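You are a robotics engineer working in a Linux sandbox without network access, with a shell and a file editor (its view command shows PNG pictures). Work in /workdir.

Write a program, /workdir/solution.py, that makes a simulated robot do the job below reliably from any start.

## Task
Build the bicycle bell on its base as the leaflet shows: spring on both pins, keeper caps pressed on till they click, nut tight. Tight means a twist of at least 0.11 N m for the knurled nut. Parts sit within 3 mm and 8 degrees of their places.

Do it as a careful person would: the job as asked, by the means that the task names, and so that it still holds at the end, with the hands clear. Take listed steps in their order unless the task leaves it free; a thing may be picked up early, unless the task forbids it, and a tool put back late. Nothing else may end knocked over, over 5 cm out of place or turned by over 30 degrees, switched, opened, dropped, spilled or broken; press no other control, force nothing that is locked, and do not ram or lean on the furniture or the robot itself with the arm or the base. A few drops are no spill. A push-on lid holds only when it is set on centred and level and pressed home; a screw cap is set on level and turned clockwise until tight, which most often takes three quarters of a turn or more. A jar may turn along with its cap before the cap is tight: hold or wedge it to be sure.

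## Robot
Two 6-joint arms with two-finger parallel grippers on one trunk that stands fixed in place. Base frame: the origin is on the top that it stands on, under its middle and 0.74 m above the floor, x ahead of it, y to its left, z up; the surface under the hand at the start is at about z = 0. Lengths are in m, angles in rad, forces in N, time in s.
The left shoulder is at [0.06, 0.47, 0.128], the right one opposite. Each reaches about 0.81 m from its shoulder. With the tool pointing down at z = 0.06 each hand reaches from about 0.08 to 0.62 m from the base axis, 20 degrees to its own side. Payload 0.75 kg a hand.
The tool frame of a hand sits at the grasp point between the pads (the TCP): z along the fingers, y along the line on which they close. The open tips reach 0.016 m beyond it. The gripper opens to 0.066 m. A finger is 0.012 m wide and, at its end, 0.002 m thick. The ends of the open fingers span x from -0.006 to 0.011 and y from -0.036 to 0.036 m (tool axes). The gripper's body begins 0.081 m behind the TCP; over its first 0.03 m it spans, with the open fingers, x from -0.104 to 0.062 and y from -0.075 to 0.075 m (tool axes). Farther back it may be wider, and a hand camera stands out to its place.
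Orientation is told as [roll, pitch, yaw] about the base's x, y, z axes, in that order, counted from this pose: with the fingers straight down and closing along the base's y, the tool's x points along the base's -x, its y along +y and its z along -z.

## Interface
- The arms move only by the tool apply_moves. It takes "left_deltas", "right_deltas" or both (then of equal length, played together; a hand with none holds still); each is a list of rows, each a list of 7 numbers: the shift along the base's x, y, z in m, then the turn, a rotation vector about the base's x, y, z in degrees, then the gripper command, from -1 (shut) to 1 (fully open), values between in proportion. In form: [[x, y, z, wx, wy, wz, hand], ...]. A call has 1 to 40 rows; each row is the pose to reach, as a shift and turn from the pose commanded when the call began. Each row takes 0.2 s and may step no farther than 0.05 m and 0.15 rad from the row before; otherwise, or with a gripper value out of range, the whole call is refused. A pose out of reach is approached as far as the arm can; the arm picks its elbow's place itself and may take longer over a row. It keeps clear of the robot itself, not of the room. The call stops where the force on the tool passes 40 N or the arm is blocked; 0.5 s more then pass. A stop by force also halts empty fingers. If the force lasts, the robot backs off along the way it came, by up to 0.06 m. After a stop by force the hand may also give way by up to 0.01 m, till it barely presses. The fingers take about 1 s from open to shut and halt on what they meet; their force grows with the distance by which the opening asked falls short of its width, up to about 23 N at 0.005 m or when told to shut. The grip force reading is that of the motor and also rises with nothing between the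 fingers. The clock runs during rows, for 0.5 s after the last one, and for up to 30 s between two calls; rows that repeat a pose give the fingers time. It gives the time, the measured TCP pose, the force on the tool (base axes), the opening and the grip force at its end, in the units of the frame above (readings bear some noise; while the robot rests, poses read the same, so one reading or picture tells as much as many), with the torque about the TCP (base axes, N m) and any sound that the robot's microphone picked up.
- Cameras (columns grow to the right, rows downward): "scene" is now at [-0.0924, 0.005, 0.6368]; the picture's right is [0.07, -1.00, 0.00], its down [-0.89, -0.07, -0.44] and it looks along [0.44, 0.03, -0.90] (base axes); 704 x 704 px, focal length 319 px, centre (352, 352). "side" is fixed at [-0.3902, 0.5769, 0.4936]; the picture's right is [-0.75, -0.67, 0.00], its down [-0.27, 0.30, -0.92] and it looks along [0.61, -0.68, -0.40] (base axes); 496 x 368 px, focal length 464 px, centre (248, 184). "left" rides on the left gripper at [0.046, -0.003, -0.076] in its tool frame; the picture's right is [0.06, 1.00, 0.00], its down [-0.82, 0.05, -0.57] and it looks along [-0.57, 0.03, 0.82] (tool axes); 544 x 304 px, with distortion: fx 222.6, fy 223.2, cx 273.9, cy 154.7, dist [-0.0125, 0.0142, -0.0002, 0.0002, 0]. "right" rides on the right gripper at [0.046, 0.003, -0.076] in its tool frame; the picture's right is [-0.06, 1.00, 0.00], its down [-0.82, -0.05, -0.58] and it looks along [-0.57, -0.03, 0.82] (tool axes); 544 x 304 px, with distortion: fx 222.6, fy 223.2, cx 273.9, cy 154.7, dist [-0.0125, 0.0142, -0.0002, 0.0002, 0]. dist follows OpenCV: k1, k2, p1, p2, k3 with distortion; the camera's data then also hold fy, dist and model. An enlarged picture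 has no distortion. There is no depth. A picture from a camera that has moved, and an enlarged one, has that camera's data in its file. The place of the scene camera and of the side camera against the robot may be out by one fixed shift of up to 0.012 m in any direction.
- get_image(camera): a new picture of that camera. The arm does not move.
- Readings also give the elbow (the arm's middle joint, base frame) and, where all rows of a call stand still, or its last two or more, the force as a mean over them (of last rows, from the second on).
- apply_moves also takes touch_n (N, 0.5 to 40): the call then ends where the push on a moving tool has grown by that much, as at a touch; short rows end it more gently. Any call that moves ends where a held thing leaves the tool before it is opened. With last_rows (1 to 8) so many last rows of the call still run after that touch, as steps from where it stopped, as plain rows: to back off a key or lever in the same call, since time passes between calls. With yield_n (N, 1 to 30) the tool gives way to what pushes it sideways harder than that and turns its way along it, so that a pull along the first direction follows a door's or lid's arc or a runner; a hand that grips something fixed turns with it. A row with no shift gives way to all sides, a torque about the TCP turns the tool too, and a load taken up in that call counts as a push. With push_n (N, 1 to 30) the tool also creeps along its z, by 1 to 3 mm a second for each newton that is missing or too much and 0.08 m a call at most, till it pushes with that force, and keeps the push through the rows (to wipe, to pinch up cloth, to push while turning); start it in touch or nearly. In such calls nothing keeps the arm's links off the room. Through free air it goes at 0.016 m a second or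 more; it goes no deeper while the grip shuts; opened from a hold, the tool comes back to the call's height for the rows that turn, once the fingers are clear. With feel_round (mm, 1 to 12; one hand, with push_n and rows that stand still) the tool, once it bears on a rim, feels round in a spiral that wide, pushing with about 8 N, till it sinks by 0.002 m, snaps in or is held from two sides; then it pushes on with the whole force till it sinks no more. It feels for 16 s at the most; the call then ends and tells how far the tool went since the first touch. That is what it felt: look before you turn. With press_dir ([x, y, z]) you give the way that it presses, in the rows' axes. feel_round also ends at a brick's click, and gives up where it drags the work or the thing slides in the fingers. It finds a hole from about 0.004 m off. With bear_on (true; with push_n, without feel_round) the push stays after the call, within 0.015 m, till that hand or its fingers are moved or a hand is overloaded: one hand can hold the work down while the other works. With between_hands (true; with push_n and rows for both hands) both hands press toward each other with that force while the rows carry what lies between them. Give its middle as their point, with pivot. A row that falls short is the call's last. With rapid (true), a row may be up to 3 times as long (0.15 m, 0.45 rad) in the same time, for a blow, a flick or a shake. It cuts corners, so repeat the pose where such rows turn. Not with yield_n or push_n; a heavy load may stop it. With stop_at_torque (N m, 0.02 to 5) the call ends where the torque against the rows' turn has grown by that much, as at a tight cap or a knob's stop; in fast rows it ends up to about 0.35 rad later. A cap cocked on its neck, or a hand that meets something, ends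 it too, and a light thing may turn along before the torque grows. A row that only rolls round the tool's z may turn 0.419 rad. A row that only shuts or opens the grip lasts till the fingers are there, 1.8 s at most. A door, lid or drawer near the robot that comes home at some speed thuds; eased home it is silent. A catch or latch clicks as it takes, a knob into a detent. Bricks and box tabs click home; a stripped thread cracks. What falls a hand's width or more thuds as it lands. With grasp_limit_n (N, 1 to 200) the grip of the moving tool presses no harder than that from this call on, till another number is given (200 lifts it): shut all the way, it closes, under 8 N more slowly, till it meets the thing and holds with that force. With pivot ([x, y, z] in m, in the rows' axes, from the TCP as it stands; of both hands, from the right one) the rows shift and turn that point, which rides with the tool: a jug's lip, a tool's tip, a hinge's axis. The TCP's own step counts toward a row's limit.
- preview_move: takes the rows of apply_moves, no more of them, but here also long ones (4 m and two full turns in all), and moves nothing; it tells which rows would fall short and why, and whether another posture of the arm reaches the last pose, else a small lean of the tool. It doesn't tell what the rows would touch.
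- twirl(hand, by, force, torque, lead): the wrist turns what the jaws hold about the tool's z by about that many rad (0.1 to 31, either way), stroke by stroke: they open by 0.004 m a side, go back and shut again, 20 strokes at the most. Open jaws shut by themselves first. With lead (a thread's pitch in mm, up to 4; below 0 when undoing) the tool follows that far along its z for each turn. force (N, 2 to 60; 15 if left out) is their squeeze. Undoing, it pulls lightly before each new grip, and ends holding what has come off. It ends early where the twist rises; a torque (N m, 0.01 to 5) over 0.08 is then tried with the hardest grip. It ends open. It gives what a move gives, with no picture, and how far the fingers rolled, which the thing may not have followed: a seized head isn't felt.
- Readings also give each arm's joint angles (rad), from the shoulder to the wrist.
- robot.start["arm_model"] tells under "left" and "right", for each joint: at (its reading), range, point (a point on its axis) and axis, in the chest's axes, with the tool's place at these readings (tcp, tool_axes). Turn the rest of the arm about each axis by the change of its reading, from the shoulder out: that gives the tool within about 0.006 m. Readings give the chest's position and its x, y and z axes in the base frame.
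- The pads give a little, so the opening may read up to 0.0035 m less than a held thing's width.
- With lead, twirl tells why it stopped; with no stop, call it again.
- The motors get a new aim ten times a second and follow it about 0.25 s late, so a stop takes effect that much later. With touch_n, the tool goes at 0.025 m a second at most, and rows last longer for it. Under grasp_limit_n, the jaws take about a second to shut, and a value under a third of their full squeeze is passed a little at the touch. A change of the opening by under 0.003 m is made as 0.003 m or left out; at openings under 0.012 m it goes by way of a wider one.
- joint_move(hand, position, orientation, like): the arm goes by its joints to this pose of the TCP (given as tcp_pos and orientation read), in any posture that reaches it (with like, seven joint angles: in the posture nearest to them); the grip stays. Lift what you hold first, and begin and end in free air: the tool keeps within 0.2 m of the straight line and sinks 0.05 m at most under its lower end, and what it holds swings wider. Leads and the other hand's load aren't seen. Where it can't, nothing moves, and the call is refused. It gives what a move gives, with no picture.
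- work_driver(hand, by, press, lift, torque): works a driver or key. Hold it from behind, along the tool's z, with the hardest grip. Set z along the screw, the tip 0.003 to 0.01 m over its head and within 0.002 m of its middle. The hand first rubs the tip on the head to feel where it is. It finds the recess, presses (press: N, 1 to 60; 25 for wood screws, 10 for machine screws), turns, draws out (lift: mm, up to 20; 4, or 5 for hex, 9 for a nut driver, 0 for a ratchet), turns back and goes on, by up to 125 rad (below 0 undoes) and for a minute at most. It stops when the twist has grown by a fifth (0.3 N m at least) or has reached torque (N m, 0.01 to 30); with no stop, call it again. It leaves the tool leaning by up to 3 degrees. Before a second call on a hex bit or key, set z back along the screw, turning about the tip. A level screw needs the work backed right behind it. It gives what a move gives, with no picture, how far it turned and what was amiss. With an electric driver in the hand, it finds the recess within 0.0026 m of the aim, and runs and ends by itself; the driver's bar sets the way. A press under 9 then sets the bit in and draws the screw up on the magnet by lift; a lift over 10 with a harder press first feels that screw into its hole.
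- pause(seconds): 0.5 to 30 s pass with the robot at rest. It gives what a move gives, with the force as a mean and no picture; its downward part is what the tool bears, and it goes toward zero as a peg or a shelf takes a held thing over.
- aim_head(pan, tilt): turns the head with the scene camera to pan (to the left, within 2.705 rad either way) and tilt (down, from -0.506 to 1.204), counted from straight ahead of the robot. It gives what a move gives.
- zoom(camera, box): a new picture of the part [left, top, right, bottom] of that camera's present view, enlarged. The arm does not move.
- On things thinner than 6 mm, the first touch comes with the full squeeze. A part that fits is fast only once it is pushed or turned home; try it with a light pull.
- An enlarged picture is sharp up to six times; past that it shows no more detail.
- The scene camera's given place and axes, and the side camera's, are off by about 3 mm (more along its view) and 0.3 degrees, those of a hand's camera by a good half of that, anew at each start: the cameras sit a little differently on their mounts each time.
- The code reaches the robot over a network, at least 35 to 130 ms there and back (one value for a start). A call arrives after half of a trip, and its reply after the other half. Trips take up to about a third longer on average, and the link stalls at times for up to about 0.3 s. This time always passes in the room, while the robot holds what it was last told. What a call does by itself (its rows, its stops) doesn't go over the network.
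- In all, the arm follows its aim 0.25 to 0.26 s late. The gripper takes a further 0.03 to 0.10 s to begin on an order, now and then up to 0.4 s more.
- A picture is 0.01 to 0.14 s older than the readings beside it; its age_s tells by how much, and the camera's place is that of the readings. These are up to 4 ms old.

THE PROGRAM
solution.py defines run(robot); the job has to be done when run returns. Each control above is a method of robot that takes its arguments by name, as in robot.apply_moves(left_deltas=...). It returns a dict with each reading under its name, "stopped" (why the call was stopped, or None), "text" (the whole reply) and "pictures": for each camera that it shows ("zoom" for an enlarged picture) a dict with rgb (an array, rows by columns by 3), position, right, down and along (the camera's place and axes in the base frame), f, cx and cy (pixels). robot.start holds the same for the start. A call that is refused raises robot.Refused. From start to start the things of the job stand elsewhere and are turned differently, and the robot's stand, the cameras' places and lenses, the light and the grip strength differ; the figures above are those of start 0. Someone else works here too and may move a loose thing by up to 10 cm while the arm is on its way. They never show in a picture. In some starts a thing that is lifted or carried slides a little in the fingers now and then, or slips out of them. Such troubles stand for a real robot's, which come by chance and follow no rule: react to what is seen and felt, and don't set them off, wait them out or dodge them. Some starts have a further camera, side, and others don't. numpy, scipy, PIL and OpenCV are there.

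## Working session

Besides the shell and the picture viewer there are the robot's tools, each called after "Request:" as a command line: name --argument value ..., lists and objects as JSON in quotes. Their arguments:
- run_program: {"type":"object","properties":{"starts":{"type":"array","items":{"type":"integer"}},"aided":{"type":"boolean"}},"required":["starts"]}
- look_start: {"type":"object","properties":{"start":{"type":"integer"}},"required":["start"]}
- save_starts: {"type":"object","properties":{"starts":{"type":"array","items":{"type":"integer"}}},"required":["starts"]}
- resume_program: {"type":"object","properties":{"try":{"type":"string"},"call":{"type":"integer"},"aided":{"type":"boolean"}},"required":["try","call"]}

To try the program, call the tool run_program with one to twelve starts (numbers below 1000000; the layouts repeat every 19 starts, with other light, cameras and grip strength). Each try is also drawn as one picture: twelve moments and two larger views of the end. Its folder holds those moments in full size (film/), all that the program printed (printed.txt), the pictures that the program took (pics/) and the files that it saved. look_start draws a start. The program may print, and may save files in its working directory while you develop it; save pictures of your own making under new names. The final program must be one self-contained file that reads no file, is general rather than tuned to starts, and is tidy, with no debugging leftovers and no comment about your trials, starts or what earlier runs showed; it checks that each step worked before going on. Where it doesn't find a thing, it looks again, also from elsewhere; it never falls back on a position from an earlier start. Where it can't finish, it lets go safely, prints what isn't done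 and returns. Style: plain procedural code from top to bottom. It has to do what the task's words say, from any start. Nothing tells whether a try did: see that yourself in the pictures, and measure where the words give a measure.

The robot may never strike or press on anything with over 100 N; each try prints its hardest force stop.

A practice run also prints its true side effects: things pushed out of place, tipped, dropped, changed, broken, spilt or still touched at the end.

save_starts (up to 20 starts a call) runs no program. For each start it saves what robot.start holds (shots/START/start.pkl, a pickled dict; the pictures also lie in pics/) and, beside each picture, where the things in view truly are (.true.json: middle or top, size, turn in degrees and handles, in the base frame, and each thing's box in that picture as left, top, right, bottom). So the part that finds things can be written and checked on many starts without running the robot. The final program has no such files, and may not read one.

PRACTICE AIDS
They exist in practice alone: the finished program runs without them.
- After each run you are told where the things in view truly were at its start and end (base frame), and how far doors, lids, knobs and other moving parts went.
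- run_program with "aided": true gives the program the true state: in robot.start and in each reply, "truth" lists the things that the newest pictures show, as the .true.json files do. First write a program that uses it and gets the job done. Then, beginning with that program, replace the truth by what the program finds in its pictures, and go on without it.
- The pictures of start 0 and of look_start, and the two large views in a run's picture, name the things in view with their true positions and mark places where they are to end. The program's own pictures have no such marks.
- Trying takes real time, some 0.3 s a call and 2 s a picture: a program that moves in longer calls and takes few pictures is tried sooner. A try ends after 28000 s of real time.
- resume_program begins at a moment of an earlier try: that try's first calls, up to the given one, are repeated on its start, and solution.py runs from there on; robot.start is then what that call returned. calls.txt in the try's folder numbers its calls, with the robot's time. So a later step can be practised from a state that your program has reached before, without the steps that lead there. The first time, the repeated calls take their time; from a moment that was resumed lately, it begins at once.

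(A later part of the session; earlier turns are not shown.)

```bash
cd /workdir; cat src/40_arm.py src/50_clear.py
```

```text
# ---------------------------------------------------------------- moving the arms
# Friction and gravity keep the tool some millimetres off its command. The offset is steady while
# the tool goes down, so exact places are reached from above, and each hand learns its offset on the way.

JOINTS = [0, 1, 3, 4, 5, 6]
DOWN = np.diag([-1.0, 1.0, -1.0])
UP = np.array([0.0, 0.0, 1.0])
FULL_OPENING = 0.066
JOINT_PLAY = np.array([0.0, 0.015, 0.009, 0.0, 0.004, 0.0])
JOINT_STIFFNESS = np.array([43.0, 265.0, 227.0, 10.4, 37.0, 10.4])  # N m per rad


def new_hand(robot, name):
    model = robot.start["arm_model"][name]
    at, points = np.array(model["at"])[JOINTS], np.array(model["point"])[JOINTS]
    upper = points[2] - points[1]
    side = 1 if name == "left" else -1
    hand = dict(
        robot=robot, name=name, side=side, grip=1.0, held=None, parked=False,
        shoulder=points[1] + robot.start["chest position"], sense=np.sign(model["axis"][0][2]),
        links=(norm(upper), norm(points[4] - points[2]), norm(model["tcp"] - points[4])),
        bend=math.atan2(np.cross(model["axis"][1], UP) @ upper, upper[2]) - at[1],
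        limits=np.array(model["range"])[JOINTS],
        lead=np.zeros(6), retreat=None, play=np.zeros(3), waist_play=0.0025, clicked=False, match=0.0,
        lean=np.eye(3), offset=np.zeros(3), at_bell=(np.eye(3), np.zeros(3)), tips=np.array([0, 0, 0.016]))
    take_readings(hand, robot.start)
    hand["command"] = hand["read"].copy()
    return hand


def arm_pose(hand, angles):
    """The tool's pose, the elbow and the wrist at these joint angles."""
    upper, fore, tool = hand["links"]
    waist = turn([0, 0, hand["sense"] * angles[0]])
    elbow = hand["shoulder"] + upper * (waist @ turn([0, angles[1] + hand["bend"], 0]))[:, 2]
    axes = waist @ turn([0, angles[1] + angles[2], 0])
    wrist = elbow + fore * axes[:, 2]
    axes = axes @ turn([0, 0, hand["sense"] * angles[3]]) @ turn([0, angles[4], 0]) @ turn([0, 0, hand["sense"] * angles[5]])
    return pose(wrist + tool * axes[:, 2], axes), elbow, wrist


def arm_angles(hand, frame, wrist=0):
    """Joint angles for a tool pose; out of reach, the arm is stretched toward it.

    The wrist bends to the side that the sign of wrist gives, or else to that which asks less roll of the forearm."""
    upper, fore, tool = hand["links"]
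    x, y, z = frame[:3, 3] - tool * frame[:3, 2] - hand["shoulder"]
    fold = math.acos(min(1.0, (x * x + y * y + z * z - upper ** 2 - fore ** 2) / (2 * upper * fore)))
    lift = math.atan2(math.hypot(x, y), z) - math.atan2(fore * math.sin(fold), upper + fore * math.cos(fold))
    waist = math.atan2(y, x)
    rest = (turn([0, 0, waist]) @ turn([0, lift + fold, 0])).T @ frame[:3, :3]
    side = math.copysign(1, wrist or rest[0, 2])
    return np.array([hand["sense"] * waist, lift - hand["bend"], fold + hand["bend"],
                     hand["sense"] * math.atan2(side * rest[1, 2], side * rest[0, 2]),
                     side * math.acos(np.clip(rest[2, 2], -1, 1)),
                     hand["sense"] * math.atan2(side * rest[2, 1], -side * rest[2, 0])])


def angles_now(hand, frame):
    """Joint angles for a tool pose near the present one."""
    return arm_angles(hand, frame, hand["reply"][hand["name"] + "_joint angles"][5])


def strain(hand, angles):
    """How awkward a posture is: 0 when easy, infinite where the arm cannot work."""
    spare = np.minimum(angles - hand["limits"][:, 0], hand["limits"][:, 1] - angles).min()
    if spare < 0.05 or angles[2] < 0.6 or abs(angles[4]) < 0.3:
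        return math.inf
    return (4 * max(0, 1.05 - angles[2]) + 4 * max(0, 0.25 - spare) + 2 * max(0, 0.8 - abs(angles[4]))
            + 0.3 * abs(angles[3]) + 2 * (angles[4] < 0) + 3 * (abs(angles[4]) < 0.4))


def take_readings(hand, reply):
    name = hand["name"]
    hand["read"] = pose(reply[name + "_tcp_pos"],
                        Rotation.from_euler("xyz", reply[name + "_orientation"]).as_matrix() @ DOWN)
    hand["opening"] = reply[name + "_gripper_width"]
    hand["reply"] = reply
    hand["clicked"] |= any("heard" in line and ("snap" in line or "click" in line) for line in reply["text"].splitlines())
    trace_reply(reply)


def facing(hand, frame):
    """The turn of the waist toward a frame."""
    return turn(UP * math.atan2(*(frame[:3, 3] - hand["shoulder"])[1::-1]))


def true_tool(hand):
    """The tool's pose, corrected by what the hand's camera has shown."""
    waist = facing(hand, hand["read"])
    return pose(hand["read"][:3, 3] + hand["offset"], waist @ hand["lean"] @ waist.T @ hand["read"][:3, :3])


def correct(hand, seen, true):
    """Mends the hand's pose so that what its camera has shown at one frame lies at the true one."""
    tool, waist = true @ inverse(seen) @ true_tool(hand), facing(hand, hand["read"])
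    hand["offset"] = tool[:3, 3] - hand["read"][:3, 3]
    hand["lean"] = waist.T @ tool[:3, :3] @ hand["read"][:3, :3].T @ waist


def trust_bell(hand):
    """Takes up again the corrections that the hand's camera last found at the bell."""
    hand["lean"], hand["offset"] = hand["at_bell"]


def grip_frame(hand):
    """The tool's axes, with the origin midway between the fingertips."""
    return true_tool(hand) @ pose(hand["tips"])


def as_read(hand, frame):
    """The tool pose that the readings show when the fingertips are at this frame."""
    tool = shifted(frame @ pose(-hand["tips"]), -hand["offset"])
    waist = facing(hand, tool)
    return pose(tool[:3, 3], waist @ hand["lean"].T @ waist.T @ tool[:3, :3])


def play(hand, steps, **options):
    """Plays rows that are given as steps from the commanded pose. Tells whether they were in reach."""
    rows = np.c_[steps[:, :3], np.degrees(steps[:, 3:]), np.full(len(steps), hand["grip"])]
    reply = hand["robot"].apply_moves(**{hand["name"] + "_deltas": rows.tolist()}, **options)
    hand["command"], hand["parked"] = nudged(hand["command"], steps[-1]), False
    take_readings(hand, reply)
    if reply["stopped"]:
        hand["lead"] = np.zeros(6)
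    elif "out of reach" not in reply["text"]:
        return True
    hand["command"], hand["play"] = nudged(hand["read"], hand["lead"]), np.zeros(3)
    require(not reply["stopped"] or "torque grew" in reply["stopped"], reply["stopped"])
    return False


def send(hand, commands, **options):
    """Plays commanded tool poses, with as many rows between them as the step limits need."""
    poses, last = [], hand["command"]
    for command in commands:
        step = gap(last, command)
        count = max(1, math.ceil(norm(step[:3]) / 0.045), math.ceil(norm(step[3:]) / 0.14))
        poses += [nudged(last, step * (index + 1) / count) for index in range(count)]
        last = command
    while poses:
        steps = np.array([gap(hand["command"], item) for item in poses[:40]])
        count = len(steps) if np.linalg.norm(steps[:, 3:], axis=1).max() < 2.8 else 19
        if not play(hand, steps[:count], **options):
            return False
        poses = poses[count:]
    return True


def roll(hand, angle, **options):
    """Rolls the wrist alone, clockwise as seen from the arm. Tells whether it went all the way."""
    angles = np.linspace(0, angle, math.ceil(abs(angle) / 0.39) + 1)[1:, None] if angle else np.zeros((1, 1))
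    return play(hand, angles * np.r_[0, 0, 0, hand["command"][:3, 2]], **options)


def by_joints(hand, command, angles):
    """In free air, goes to a tool pose in the posture nearest to the angles. The command is then known exactly."""
    orientation = Rotation.from_matrix(command[:3, :3] @ DOWN).as_euler("xyz")
    take_readings(hand, hand["robot"].joint_move(hand=hand["name"], position=command[:3, 3].tolist(),
                                                 orientation=orientation.tolist(), like=np.insert(angles, 2, 0).tolist()))
    stopped = hand["reply"]["stopped"]
    hand["command"], hand["parked"] = hand["read"] if stopped else command, False
    require(not stopped, stopped)


def set_opening(hand, opening, **options):
    hand["grip"] = float(np.clip(2 * opening / FULL_OPENING - 1, -1, 1))
    send(hand, [hand["command"]], **options)


def sink(hand, frame, point=np.zeros(3), back=UP, last=2.0 * MM, guided=False, waits=0, stray=math.inf):
    """Brings the fingertips to a frame from the direction back, in shrinking steps, steering by the readings.

    Near the end it waits up to so many steps to get in line; where a pin guides the hand, it hardly steers.
    Gives how far short a point of the grip frame ends, or infinity if it gets farther than stray off its line."""
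    goal = carry(frame, point)
    radius = (goal - hand["shoulder"]) * [1, 1, 0]
    across = unit(np.cross(UP, radius))
    # A stretched arm sinks by more than it is told for as long as its shoulder sticks.
    swing = arm_angles(hand, shifted(hand["read"], MM * UP))[1] - arm_angles(hand, hand["read"])[1]
    excess = float(np.clip(1 + norm(radius) * swing / MM, 1, 3))
    level, step, behind, aside, free_force = None, 0.0, 0.0, 0.0, 0.0
    for _ in range(30):
        here = grip_frame(hand)
        miss, askew = goal - carry(here, point), gap(here, frame)[3:]
        height = -miss @ back
        miss = miss + height * back
        stuck = level is not None and step > 0 and level - height < 0.25 * step
        behind = 0.0 if level is None else max(0.0, behind + 0.8 * step - (level - height))
        force = back @ hand["reply"][hand["name"] + "_ft_force"]
        free_force = free_force if stuck else max(force, 4.0)
        if norm(miss) > stray:
            return math.inf
        if height < 0.4 * last:
            break
        if stuck and (behind > (7 * MM if guided else 0.018) or force > free_force + 12):
            send(hand, [shifted(hand["command"], behind * back)])
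            return height
        step = (height if height < 1.4 * last else max(last, min(0.35 * height, 6 * MM if guided else 1))) / excess
        if waits and height < 4.5 * MM and norm(miss) > 0.7 * MM:
            step, waits, stuck = 0.0, waits - 1, False
        if 0.5 * MM < abs(aside) < 2 * MM and not guided:
            left_over = miss @ across / aside
            hand["waist_play"] *= 0.85 if left_over < -0.6 else 1.08 if left_over > 0.8 and hand["waist_play"] < 0.003 else 1
        aside = miss @ across
        gain = 0.0 if guided else 1.0 if level is None and height > 0.016 else 0.7 if height > 8 * MM else 0.5
        askew = askew * gain * (height > 8 * MM and norm(askew) > 0.006)
        play = across * hand["waist_play"] * norm(radius) * np.clip(aside / (0.8 * MM), -1, 1) * (not guided)
        # While the elbow sticks, steering along the arm would only pile up.
        steer = gain * (0.3 * miss + 0.7 * aside * across if stuck else miss)
        if guided and norm(miss) > MM:
            steer = 0.5 * (miss - MM * unit(miss))
        shift = steer - step * back + play - hand["play"] - np.cross(askew, here[:3, :3] @ (hand["tips"] + point))
        hand["play"], level = play, height
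        if not send(hand, [nudged(hand["command"], np.r_[shift, askew])] * (2 if norm(shift) > 4 * MM else 1)):
            break
        hand["lead"] = np.clip(gap(hand["read"], shifted(hand["command"], -play)), -0.06, 0.06)
        trace('   sink %.1f' % (step * 1e3), np.array([unit(radius), across, UP]) @ (goal - carry(grip_frame(hand), point)) * 1e3, np.degrees(gap(grip_frame(hand), frame)[3:]), 'F%.0f' % (back @ hand['reply'][hand['name'] + '_ft_force']))
    return (carry(grip_frame(hand), point) - goal) @ back


def rise(hand, distance, way=UP, share=1.0):
    """Draws the hand straight back. The joints' play is taken up first, or the tool would swing aside."""
    start, angles = grip_frame(hand), angles_now(hand, hand["read"])
    senses = np.clip((angles_now(hand, shifted(hand["read"], MM * way)) - angles) / (0.3 * MM), -1, 1)
    play = gap(hand["read"], arm_pose(hand, angles + 2 * JOINT_PLAY * senses)[0])
    step, refusals = share * play + np.r_[2 * MM * way, 0, 0, 0], 0
    for _ in range(14):
        refusals += not send(hand, [nudged(hand["command"], step)] * 2)
        moved = grip_frame(hand)[:3, 3] - start[:3, 3]
        done = moved @ way
        trace('   rise', moved * 1e3, np.degrees(gap(start, grip_frame(hand))[3:]), hand['reply'][hand['name'] + '_ft_force'])
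        if done > distance - 2 * MM or refusals > 3:
            break
        step = np.r_[min(distance - done, max(3 * MM, 0.8 * done)) * way - 0.7 * (moved - done * way), 0, 0, 0]
    hand["lead"], hand["play"] = np.clip(gap(hand["read"], hand["command"]), -0.06, 0.06), np.zeros(3)


def retreat(hand):
    """Goes straight back to where the hand's last journey ended."""
    if hand["retreat"] is not None and norm(hand["retreat"] - hand["read"][:3, 3]) > 8 * MM:
        way = hand["retreat"] - hand["read"][:3, 3]
        hand["retreat"] = None
        rise(hand, norm(way), unit(way))


def vertical_force(hand):
    return hand["reply"][hand["name"] + "_ft_force"][2]


def press(hand, force):
    """Presses down ever harder, till there is a click or the force is reached, and eases off again.

    Each joint is told to turn by as much as it yields under the load, so that the push stays upright."""
    start, place, angles = hand["command"], grip_frame(hand)[:3, 3], arm_angles(hand, hand["read"])
    heights = [carry(arm_pose(hand, angles + step)[0], hand["tips"])[2] for step in 1e-3 * np.eye(7, 6)]
    yields = (heights[6] - np.array(heights[:6])) / 1e-3 / JOINT_STIFFNESS
    aside = np.zeros(3)
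    for load in np.arange(3, 50, 2.5):
        aside += 0.5 * (place - grip_frame(hand)[:3, 3]) * [1, 1, 0]
        command = shifted(arm_pose(hand, arm_angles(hand, start) + load * yields)[0], aside)
        if hand["clicked"] or vertical_force(hand) > force or norm(aside) > 0.02 or not send(hand, [command] * 2):
            break
        trace('   press', load, gap(start, hand['command'])[:3] * 1e3, (grip_frame(hand)[:3, 3] - place) * 1e3, hand['reply'][hand['name'] + '_ft_force'])
    send(hand, [nudged(hand["command"], gap(hand["command"], start) * share) for share in (0.3, 0.6, 1, 1)])

# ---------------------------------------------------------------- keeping clear

# Boxes in the grip frame around the rail, the hand's camera, the motor with its bracket, and the wrist.
BODY = np.array([[[-26, -77, -114], [23, 77, -86]], [[-43, -14, -114], [61, 14, -86]],
                 [[-116, -27, -154], [30, 27, -106]], [[-42, -38, -230], [36, 38, -114]]]) * MM
BODY_CORNERS = np.array([corner for low, high in BODY for corner in itertools.product(*zip(low, high))])
ARM_RADIUS = 0.05
MAST_FOOT = 0.053


def robot_shape(hands):
    """The mast and the arms' feet."""
    shape = new_shape(20)
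    add_lathe(shape, 0, 0, [(MAST_FOOT / MM, 0), (MAST_FOOT / MM, 40)])
    add_prism(shape, box(-27, 29, -26, 26), 40, 85)
    add_solid(shape, np.r_[round_points(2, 0, 15, 85, 12), round_points(-118, 0, 15, 460, 12)])
    for hand in hands:
        x, y = hand["shoulder"][:2] / MM
        add_lathe(shape, x, y, [(112, 0), (112, 20), (75, 20), (75, 160)])
        add_prism(shape, box(x - 220, x, y - 75, y + 75), 0, 80)
    return finish(shape)


def obstacles(placed):
    """Joins shapes, given with their frames, to one set of surface points and one of solids."""
    points, planes = [], []
    for shape, frame in placed:
        for solid in shape["solids"]:
            points.append(carry(frame, solid["skin"]))
            normals = solid["planes"][:, :3] @ frame[:3, :3].T
            planes.append(np.c_[normals, solid["planes"][:, 3] - normals @ frame[:3, 3]])
    starts = np.cumsum([0] + [len(item) for item in planes[:-1]])
    return dict(points=np.concatenate(points), planes=np.concatenate(planes), starts=starts)


def room_for(blocks, points):
    """For each point, its distance from the nearest solid or from the table, rather too small than too large."""
    beyond = points @ blocks["planes"][:, :3].T + blocks["planes"][:, 3]
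    return np.minimum(np.maximum.reduceat(beyond, blocks["starts"], axis=1).min(1), points[:, 2])


def clearance(blocks, frame, opening):
    """The room around the fingers, and the room around the rest of the hand, at a grip frame."""
    local = carry(inverse(frame), blocks["points"])
    local = np.r_[local[np.linalg.norm(local + 0.1 * UP, axis=1) < 0.2], [[0, 0, 1]]]
    x, y, back = local[:, 0], np.abs(local[:, 1]) - opening / 2, -local[:, 2]
    near, far, outer = (np.interp(back, [-0.01, 0.04, 0.056], np.array(sizes) * MM)
                        for sizes in ([2.8, 13.3, 24], [1.2, 19.7, 31], [-2.4, 18.6, 27]))
    finger = np.maximum.reduce([-back, back - 0.09, 0.1 * back - y, 0.92 * (y - outer), 0.98 * (x - near), 0.94 * (-x - far)])
    body = np.linalg.norm(np.maximum(BODY[:, :1] - local, local - BODY[:, 1:]).clip(0), axis=2)
    tips = np.r_[finger_corners(opening, -1, 0), finger_corners(opening, 1, 0)] * MM
    room = room_for(blocks, carry(frame, np.r_[tips, BODY_CORNERS]))
    return min(finger.min(), room[:8].min()), min(body.min(), room[8:].min())


def arm_clearance(blocks, hand, angles):
    _, elbow, wrist = arm_pose(hand, angles)
    return room_for(blocks, np.linspace(wrist, elbow, 6)).min() - ARM_RADIUS


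def within_limits(hand, angles):
    return np.clip(angles, hand["limits"][:, 0] + 0.07, hand["limits"][:, 1] - 0.07)


def moved(hand, angles, shift):
    """The posture with the tool shifted, and drawn in as far as the reach asks."""
    frame = shifted(arm_pose(hand, angles)[0], shift)
    while arm_angles(hand, frame)[2] < 0.6 and norm(frame[:2, 3] - hand["shoulder"][:2]) > 0.1:
        frame[:2, 3] -= 0.01 * unit(frame[:2, 3] - hand["shoulder"][:2])
    return within_limits(hand, arm_angles(hand, frame, angles[4]))


def along_route(stops, step):
    """Postures along straight lines between the stops, at most step (rad) apart, and closer near both ends."""
    marks = np.r_[0, np.cumsum(np.abs(np.diff(stops, axis=0)).max(1) + 1e-6)]
    shares = np.linspace(0, 1, int(1.5 * marks[-1] / step) + 3)
    shares = shares * shares * (3 - 2 * shares)
    return np.array([np.interp(shares * marks[-1], marks, column) for column in np.transpose(stops)]).T


def travel_room(blocks, hand, angles):
    frame = arm_pose(hand, angles)[0] @ pose(hand["tips"])
    room = min(*clearance(blocks, frame, hand["opening"]), arm_clearance(blocks, hand, angles))
    if hand["held"]:
        load = np.concatenate([solid["corners"][::3] for solid in hand["held"]["shape"]["solids"]])
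        room = min(room, room_for(blocks, carry(frame @ hand["hold"], load)).min())
    return room


def cheapest(options, finish_cost, bound=math.inf):
    """The best of (cost, choice) options once finish_cost(choice) has added the rest of each cost."""
    best = bound, None
    for cost, choice in sorted(options, key=lambda item: item[0]):
        if cost >= best[0]:
            break
        rest, result = finish_cost(choice)
        if cost + rest < best[0]:
            best = cost + rest, result
    return best if best[1] is not None else (math.inf, None)


def length_of(first, second):
    return np.abs((second - first) * [1, 1, 1, 0.5, 0.5, 0.35]).max()


def danger(blocks, hand, angles):
    """How bad a posture is on the way: near to something or, with a load, needlessly high."""
    lofty = max(0, arm_pose(hand, angles)[0][2, 3] - 0.17) if hand["held"] else 0
    return math.exp((0.032 - travel_room(blocks, hand, angles)) / 0.007) + 20 * lofty


def risk(blocks, hand, first, second, step=0.04):
    """The length of the way between two postures, with each bit counted the more, the nearer it comes to something."""
    length = length_of(first, second)
    postures = np.linspace(first, second, int(length / step) + 2)
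    return length * (1 + np.mean([danger(blocks, hand, angles) for angles in (postures[1:] + postures[:-1]) / 2]))


def ways_out(blocks, hand, angles):
    """The best few postures in the open that lie straight up or back from this one, each with its risk."""
    frame, found = arm_pose(hand, angles)[0], []
    back, inward = -frame[:3, 2], unit((hand["shoulder"] - frame[:3, 3]) * [1, 1, 0])
    ways = [UP] + ([back, back + UP] if back[2] < 0.98 else [])
    if travel_room(blocks, hand, angles) < 0.025:
        ways += [UP + 0.6 * turn(UP * angle) @ inward for angle in np.arange(4) * np.pi / 2]
    for way in ways:
        for distance in (0.02, 0.05, 0.1, 0.17):
            end = moved(hand, angles, distance * unit(way))
            cost = risk(blocks, hand, angles, end, 0.025)
            found.append((cost + 0.2 * danger(blocks, hand, end), cost, end))
    return [item[1:] for item in sorted(found, key=lambda item: item[0])[:3]]


def plan_route(blocks, hand, start, goal):
    """The stops of the least risky way between two postures."""
    def finish_cost(stops):
        legs = list(zip(stops, stops[1:]))
        return sum(risk(blocks, hand, *leg) - length_of(*leg) for leg in legs), [start, *stops, goal]

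    options = []
    for (out_cost, first), (in_cost, last) in itertools.product(ways_out(blocks, hand, start), ways_out(blocks, hand, goal)):
        middle = (first + last) / 2
        level = UP * max(0, arm_pose(hand, last)[0][2, 3] - arm_pose(hand, first)[0][2, 3])
        for stops in ([first, last], [first, moved(hand, first, level), last], [first, moved(hand, middle, 0.08 * UP), last],
                      [first, moved(hand, first, 0.12 * UP), moved(hand, last, 0.12 * UP), last]):
            options.append((out_cost + in_cost + sum(map(length_of, stops, stops[1:])) + 0.1 * len(stops), stops))
    return cheapest(options, finish_cost)[1]


def travel(blocks, hand, frame):
    """Takes the fingertips to a frame in free air."""
    route = plan_route(blocks, hand, angles_now(hand, hand["read"]), within_limits(hand, arm_angles(hand, as_read(hand, frame))))
    trace_route(blocks, hand, route)
    hand["retreat"] = None
    commands, reach = [], norm(hand["read"][:2, 3] - hand["shoulder"][:2])
    postures = along_route(route, 0.12)
    for share, angles in zip(np.linspace(0, 1, len(postures)), postures):
        tool = arm_pose(hand, angles)[0]
        sag = 0.085 * (norm(tool[:2, 3] - hand["shoulder"][:2]) - reach)
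        lead = hand["lead"] * (1 - share * np.array([1, 1, 0, 1, 1, 1])) + [0, 0, sag, 0, 0, 0]
        commands.append(nudged(tool, lead))
    hand["lead"], hand["play"] = lead, np.zeros(3)
    # Where the wrist is nearly straight, a tool pose does not tell which way it is to bend on.
    straight = np.minimum(np.abs(postures[:-1, 4]), np.abs(postures[1:, 4])) < 0.2
    for near, group in itertools.groupby(zip(straight, commands[1:], postures[1:]), key=lambda item: item[0]):
        if near:
            for _, command, angles in group:
                by_joints(hand, pose(command[:3, 3], arm_pose(hand, angles)[0][:3, :3]), angles)
        else:
            rows = [command for _, command, _ in group]
            send(hand, rows + rows[-1:])
    hand["retreat"] = hand["read"][:3, 3]


def park(blocks, hand):
    if not hand["parked"]:
        travel(blocks, hand, pose([*hand["shoulder"][:2] + [0.2, 0], 0.23], DOWN))
        hand["parked"] = True
```

```bash
cd /workdir; cat src/60_see.py
```

```text
# ---------------------------------------------------------------- finding things

WORK_AREA = np.array([[-0.06, -0.52], [0.56, 0.52]])
LEVELS = [DISH_HEIGHT, BOARD_TOP, 6 * MM, 0.0]


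def lens_of(picture, tool=np.eye(4)):
    """A camera's lens, and its place on the tool or in the room."""
    return dict(mount=inverse(tool) @ prepared(picture)["frame"], f=picture["f"], cx=picture["cx"], cy=picture["cy"],
                size=np.array(picture["rgb"].shape[1::-1]), table=None)


def zoom_on(world, camera, points=None, spare=0.0):
    """An enlarged picture of the points and so much (m) around them, or the whole picture."""
    lens, hand = world["lenses"][camera], world["hands"].get(camera)
    mend = true_tool(hand) @ inverse(hand["read"]) if hand else pose(world["shift"])
    frame, size = mend @ (hand["read"] if hand else np.eye(4)) @ lens["mount"], lens["size"]
    low, high = np.zeros(2), size
    if points is not None:
        pixels = project(dict(lens, frame=frame), points).reshape(-1, 2)
        extra = spare * lens["f"] / norm(np.reshape(points, (-1, 3)).mean(0) - frame[:3, 3])
        low, high = (pixels.min(0) - extra).clip(0, size), (pixels.max(0) + extra).clip(0, size)
        sides = np.maximum(high - low, size / 6)
        low = ((low + high - sides) / 2).clip(0, size - sides)
        high = low + sides
    view = prepared(world["robot"].zoom(camera=camera, box=np.r_[low, high].round().astype(int).tolist())["pictures"]["zoom"])
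    view.update(frame=mend @ view["frame"], camera=camera)
    return view


def ground(view, height=0.0):
    """Where each pixel's line of sight meets a level plane, and whether that is in the work area."""
    pixels = np.stack(np.meshgrid(*map(np.arange, view["rgb"].shape[1::-1])), -1)
    points = at_height(view, pixels, height)
    inside = ((points[..., :2] > WORK_AREA[0]) & (points[..., :2] < WORK_AREA[1])).all(-1)
    return points, inside & ((points - view["frame"][:3, 3]) @ view["frame"][:3, 2] > 0)


def silhouette(view, placed, grow=0.0):
    """Mask of the pixels that the shapes cover, grown by so much (m)."""
    mask = np.zeros(view["rgb"].shape[:2], np.uint8)
    for shape, frame in placed:
        for solid in shape["solids"]:
            points = carry(frame, solid["skin"] if solid["radius"] > 0.1 else solid["corners"])
            depths = carry(inverse(view["frame"]), points)[:, 2]
            if (depths > 0.02).sum() > 2:
                hull = cv2.convexHull(project(view, points[depths > 0.02]).clip(-9000, 9000).round().astype(np.int32))
                cv2.fillConvexPoly(mask, hull, 1)
                cv2.polylines(mask, [hull], True, 1, int(2 * grow * view["f"] / depths[depths > 0.02].mean()) + 1)
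    return mask > 0


def tones(view):
    """Logarithms of red over green, of blue over green, and of the brightness."""
    logs = np.log(view["smooth"] + 4.0)
    return np.dstack([logs[..., 0] - logs[..., 1], logs[..., 2] - logs[..., 1], np.log(view["smooth"].mean(2) + 4.0)])


def learn_table(world, view):
    """Notes the table's colour in this camera; all other colours are told against it."""
    shades = tones(view)
    bare = ground(view)[1] & ~silhouette(view, standing(world)) & (shades[..., 0] > 0.1) & (shades[..., 2] > 3.8)
    lens = world["lenses"][view["camera"]]
    if bare.mean() > 0.05 or lens["table"] is None:
        lens["table"] = np.median(shades[bare], axis=0) if bare.any() else world["lenses"]["scene"]["table"]


def colour_mask(world, view, colour):
    red, blue, light = np.moveaxis(tones(view) - world["lenses"][view["camera"]]["table"], -1, 0)
    if colour == "red":
        return red > 0.4
    if colour == "blue":
        return (red < -0.45) & (blue > 0.5)
    if colour == "gold":
        return (blue < -0.42) & (red < 0.3)
    grey = (blue - red > 0.24) & (blue - red < 0.95) & (blue > 0.06)
    return grey & (light > -0.1) if colour == "white" else grey


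def blobs(mask, smoothing=0):
    """The pixels of each patch of the mask, largest first."""
    mask = mask.astype(np.uint8)
    if smoothing:
        mask = cv2.morphologyEx(mask, cv2.MORPH_OPEN, np.ones((smoothing, smoothing), np.uint8))
    _, labels, stats, _ = cv2.connectedComponentsWithStats(mask)
    order = [index for index in np.argsort(-stats[:, 4]) if index and stats[index, 4] > 5]
    return [np.argwhere(labels == index)[:, ::-1] for index in order[:30]]


def area_of(view, pixels):
    return len(pixels) * (norm(at_height(view, pixels.mean(0), 0.01) - view["frame"][:3, 3]) / view["f"]) ** 2


def standing(world, but=None):
    """All that is known to stand on the table, as shapes with their frames."""
    held = [hand["held"] for hand in world["hands"].values()] + [but]
    return world["fixed"] + [(part["shape"], part["frame"]) for part in world["parts"]
                             if part["frame"] is not None and not any(part is other for other in held)]


def find_leaflet(world, view):
    points, inside = ground(view)
    for pixels in blobs(colour_mask(world, view, "white") & inside & (points[..., 0] > 0.15), 3)[:3]:
        hull = cv2.convexHull(at_height(view, pixels, 0)[:, :2].astype(np.float32))
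        hull = cv2.approxPolyDP(hull, 0.008, True)[:, 0]
        feet = [(a, b) for a, b in zip(hull, np.roll(hull, 1, 0)) if 0.3 < norm(a - b) < 0.5]
        if feet:
            first, second = min(feet, key=lambda ends: norm(ends[0] + ends[1]))
            inward = np.cross(UP, [*(first - second), 0])
            inward *= np.sign(inward[:2] @ (first + second))
            return pose([*(first + second) / 2, 0], turn(UP * math.atan2(inward[1], inward[0])))
    return None


def find_stand(world, view):
    """The bell's frame, sought around each blue patch that may be the stand's block."""
    shape, best = stand_shape(), (None, 0.0)
    for pixels in blobs(colour_mask(world, view, "blue") & ground(view)[1] & ~silhouette(view, world["fixed"], 8 * MM), 3)[:3]:
        block = at_height(view, pixels.mean(0), 0.055)
        close = zoom_on(world, view["camera"], block, 0.115)
        guesses = [pose([*block[:2], DISH_HEIGHT]) @ spun(z=yaw) @ pose([-0.062, 0, 0]) for yaw in range(0, 360, 6)]
        best = max(best, locate(shape, guesses, [close], spread(20, 8, 0.3, 4), 0.025)[:2], key=lambda item: item[1])
    trace('stand', best[1])
    return best[0] if best[1] > 0.35 else None


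def find_board(world, view, shape):
    """A board's frame, sought by the pattern of the things on it and checked by its edges."""
    mask = colour_mask(world, view, "grey") | colour_mask(world, view, "red")
    patches = blobs(mask & ground(view)[1] & ~silhouette(view, world["fixed"], 2 * MM))
    spots = [at_height(view, pixels.mean(0), 0.025)[:2] for pixels in patches if 4e-5 < area_of(view, pixels) < 2e-3]
    guesses = []
    for first, second in itertools.permutations(spots, 2):
        for a, b in itertools.combinations(shape["marks"], 2):
            if abs(norm(first - second) - norm(a - b)) < 0.01:
                axes = turn(UP * (math.atan2(*(first - second)[::-1]) - math.atan2(*(a - b)[::-1])))
                frame = pose([*(first + second - axes[:2, :2] @ (a + b)) / 2, 0], axes)
                misses = np.linalg.norm((shape["marks"] @ axes[:2, :2].T + frame[:2, 3])[:, None] - spots, axis=2).min(1)
                guesses.append((np.exp(-(misses / 0.012) ** 2).sum(), frame))
    best, tried = (None, 0.0), []
    for score, guess in sorted(guesses, key=lambda item: -item[0]):
        if score > 2.2 and len(tried) < 4 and all(norm(gap(guess, other)[:3]) > 0.02 for other in tried):
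            tried.append(guess)
            close = zoom_on(world, view["camera"], guess[:3, 3], 0.15)
            guesses = [guess @ spun(z=yaw) for yaw in (-4, -2, 0, 2, 4)]
            fit = locate(shape, guesses, [close], spread(10, 1, 0.2, 2), 0.015)
            trace('board', score, fit[1])
            best = max(best, (fit[0], fit[1] * score / 4), key=lambda item: item[1])
    if best[1] < 0.2:
        return None
    top = at_height(view, project(view, carry(best[0], BOARD_TOP * UP)), BOARD_TOP)
    return pose(top - BOARD_TOP * UP, turn(UP * math.radians(yaw_of(best[0]))))


def support_under(world, view, pixel):
    """The height of the level surface that a line of sight meets first: the dish, a board, the plate or the table."""
    blocks = obstacles([item for item in world["fixed"][1:] if item[0] is not world["leaflet"]])
    for height in LEVELS[:-1]:
        if room_for(blocks, at_height(view, [pixel], height + 6 * MM) - 8 * MM * UP)[0] < 0:
            return height
    return 0.0


def lying_poses(part):
    """The turns in which a part may have come to rest, in one list for each side that it may lie on."""
    if part["kind"] == "dome":
        return [[np.eye(4)] + [spun(z=yaw) @ spun(x=18) for yaw in range(0, 360, 45)]]
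    if part["period"] < 90:
        phases = [spun(z=yaw) for yaw in np.arange(0, max(1, part["period"] - 1), 4)]
        return [phases, [phase @ spun(y=180) for phase in phases], [spun(z=yaw) @ spun(y=90) for yaw in range(0, 360, 20)]]
    rolls = (0, 45, -45, 90, -90) if part["kind"] == "rotor" else (0, 180) if part["period"] == 360 else (0, 30, -30, 60, -60)
    return [[spun(z=yaw) @ spun(x=roll) for yaw in range(0, part["period"], 12)] for roll in rolls]


def finger_cover(hand):
    return fingers_shape(hand["opening"]), grip_frame(hand), 1.0 * MM


def covers_for(world, view, part):
    """What may hide a loose part in this view: the fingers before a hand's camera, the stand and what is built on it."""
    hand = world["hands"].get(view["camera"])
    built = [(other["shape"], other["frame"], 0.3 * MM) for other in world["parts"] if other["built"] and other is not part]
    return ([finger_cover(hand)] if hand else []) + [(world["stand"], world["bell"], 0.0)] + built


def unexplained(view, pixels, normals, known, scale):
    """For each edge point, whether no edge of a known thing runs there too. The scale is in pixels per m."""
    apart = pixels[:, None] - known[0]
    near = (np.abs((apart * known[1]).sum(2)) < 1.2 * MM * scale) & (np.linalg.norm(apart, axis=2) < 2.5 * MM * scale)
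    return ~(near & (np.abs(normals @ known[1].T) > 0.9)).any(1)


def likeness(world, view, part, frame, covers, known):
    """How well a fit is borne out: by edges that nothing else accounts for, by its colour, and by other colours around it."""
    placed, eye = [(part["shape"], frame)], view["frame"][:3, 3]
    _, _, pixels, normals = seen_edges(part["shape"], frame, view, covers)
    seen = ~silhouette(view, [cover[:2] for cover in covers[:view["camera"] in world["hands"]]], MM)
    inside = silhouette(view, placed) & seen
    if inside.sum() < 20 or len(pixels) < 12:
        return 0.0
    offsets, strengths = edge_peaks(view, pixels, normals, 4)
    borne = (strengths * np.exp(-0.5 * (offsets / 1.2) ** 2)).max(1)
    match = (borne * (0.25 + 0.75 * unexplained(view, pixels, normals, known, view["f"] / norm(frame[:3, 3] - eye)))).mean()
    match *= min(1, 0.35 + len(pixels) / len(seen_edges(part["shape"], frame, view, border=-2000)[0]))
    bore = part["shape"].get("bore")
    if bore and len(seen_edges(bore, frame, view, covers)[0]) > 20:
        match *= min(1.2, 0.5 + refine(bore, frame, [view], frame, spread(0.3, 0.3, 0.1, 0.1), covers, (1.5, 1.0))[1])
    if part["kind"] == "spring":
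        match *= min(1, np.median(np.hypot(view["gx"], view["gy"]).sum(2)[inside]) / (6 * view["grain"]))
    colour = colour_mask(world, view, part["colour"])
    around = silhouette(view, placed, 3 * MM) & ~silhouette(view, placed, MM) & seen
    return match * min(1, 0.6 + colour[inside].mean()) * (1 - 0.3 * colour[around].sum() / max(1, around.sum()))


def settled(part, frame):
    """Of the frames in which a part looks the same: right side up and, if it is round, with its y level."""
    if part["kind"] in ("ring", "spring") and frame[2, 2] < 0:
        frame = frame @ pose(2 * part["middle"]) @ spun(x=180)
    if part["kind"] in ("cap", "nut") and lean_of(frame) < 25:
        frame = pose(carry(frame, part["middle"]) - part["middle"])
    return frame if part["period"] else frame @ spun(z=math.degrees(math.atan2(frame[2, 1], frame[2, 0])))


def rested(world, part, frame, eye):
    """The frame, moved along the line of sight till the part lies on something. None if it can lie on nothing."""
    blocks, lowest = obstacles(world["fixed"]), carry(frame, part["corners"])[:, 2].min()
    if lowest > DISH_HEIGHT + 3 * MM and norm((frame - world["bell"])[:2, 3]) < 0.045:
        return frame
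    ray = unit(carry(frame, part["middle"]) - eye)
    levels = LEVELS + ([part["rest"][3] * MM + part["corners"][:, 2].min()] if part["rest"] else [])
    for level in sorted(levels, key=lambda level: abs(level - lowest)):
        result = shifted(frame, ray * (level - lowest) / ray[2])
        x, y, z = carry(result, part["middle"])
        inner, under = room_for(blocks, np.array([[x, y, 0.3 * level + 0.7 * z], [x, y, level - 2 * MM]]))
        if inner > 0 > under and abs(level - lowest) < 0.03:
            return result
    return None


def identify(world, part, camera, spot, reach):
    """Fits the part, in any way it may lie, to what shows near a spot. Gives its frame and the likeness."""
    view = zoom_on(world, camera, spot, part["radius"] + reach + 8 * MM)
    pixel, eye, covers, fits = project(view, spot), view["frame"][:3, 3], covers_for(world, view, part), []
    floor, depth = support_under(world, view, pixel), 12 if camera in world["hands"] else 4
    for turns in lying_poses(part):
        heights = [floor - carry(turned, part["corners"] - part["middle"])[:, 2].min() for turned in turns]
        guesses = [pose(at_height(view, pixel, height)) @ turned @ pose(-part["middle"]) for turned, height in zip(turns, heights)]
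        fits += fits_near(part["shape"], guesses, [view], spread(15, depth, 10, 12), reach, covers, 3)
    nearby = [item for item in standing(world, part)[1:] if norm((item[1][:3, 3] - spot)[:2]) < 0.2]
    known = seen_edges(dict(pieces=[(world["stand"], world["bell"])] + nearby), np.eye(4), view)[2:]
    best = fits[0][0], 0.0
    for seen, match, _ in sorted(fits, key=lambda fit: -fit[1]):
        frame = rested(world, part, settled(part, seen), eye) if 1.5 * match > best[1] else None
        if frame is not None:
            # A fit that must be moved far along the line of sight is of the wrong size.
            stretch = norm(carry(frame, part["middle"]) - eye) / norm(carry(seen, part["middle"]) - eye)
            like = likeness(world, view, part, seen, covers, known) * math.exp(-((stretch - 1) / 0.12) ** 2)
            best = max(best, (frame, like), key=lambda item: item[1])
    trace_view('identify', view, [(part["shape"], best[0])], covers)
    trace_identify(world, part, view, spot, reach, *best)
    return best


def seek_in(world, part, view):
    """The best fit of a part among the patches of its colour that nothing known accounts for."""
    mask = colour_mask(world, view, part["colour"]) & ground(view, 0.01)[1]
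    light = tones(view)[..., 2]
    for shape, frame in standing(world, part) + [cover[:2] for cover in covers_for(world, view, part)[:view["camera"] in world["hands"]]]:
        for solid in shape["solids"]:
            region = silhouette(view, [(dict(solids=[solid]), frame)], (3 if part["colour"] == "grey" else 1) * MM + 0.05 * solid["radius"])
            if not solid.get("flat"):
                mask &= ~region
            elif part["colour"] == "grey" and shape is world["stand"] and region.any():
                mask &= ~region | (light > np.median(light[region]) + 0.35)
    best = None, 0.0
    patches = blobs(cv2.morphologyEx(mask.astype(np.uint8), cv2.MORPH_CLOSE, np.ones((3, 3), np.uint8)), 2)
    spots = [at_height(view, pixels.mean(0), support_under(world, view, pixels.mean(0)) + 0.01)
             for pixels in patches if 0.15 < area_of(view, pixels) / part["radius"] ** 2 < 5]
    blocks = obstacles(world["fixed"])
    for spot in [spot for spot in spots if room_for(blocks, spot[None])[0] > 3 * MM
                 and all(norm((spot - carry(decoy, part["middle"]))[:2]) > 0.015 for decoy, _ in part["decoys"])][:5]:
        fit = identify(world, part, view["camera"], spot, 0.004 + 0.5 * part["radius"])
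        best = max(best, fit, key=lambda item: item[1])
    return best


def whole_table(world):
    return zoom_on(world, "scene", [[x, y, 0] for x in WORK_AREA[:, 0] for y in WORK_AREA[:, 1]])


def table_views(world):
    """The work area in three overlapping pictures of the scene camera."""
    return [zoom_on(world, "scene", [[x, y + side, 0] for x in WORK_AREA[:, 0] for side in (-0.19, 0.19)])
            for y in (0, 0.32, -0.32)]
```

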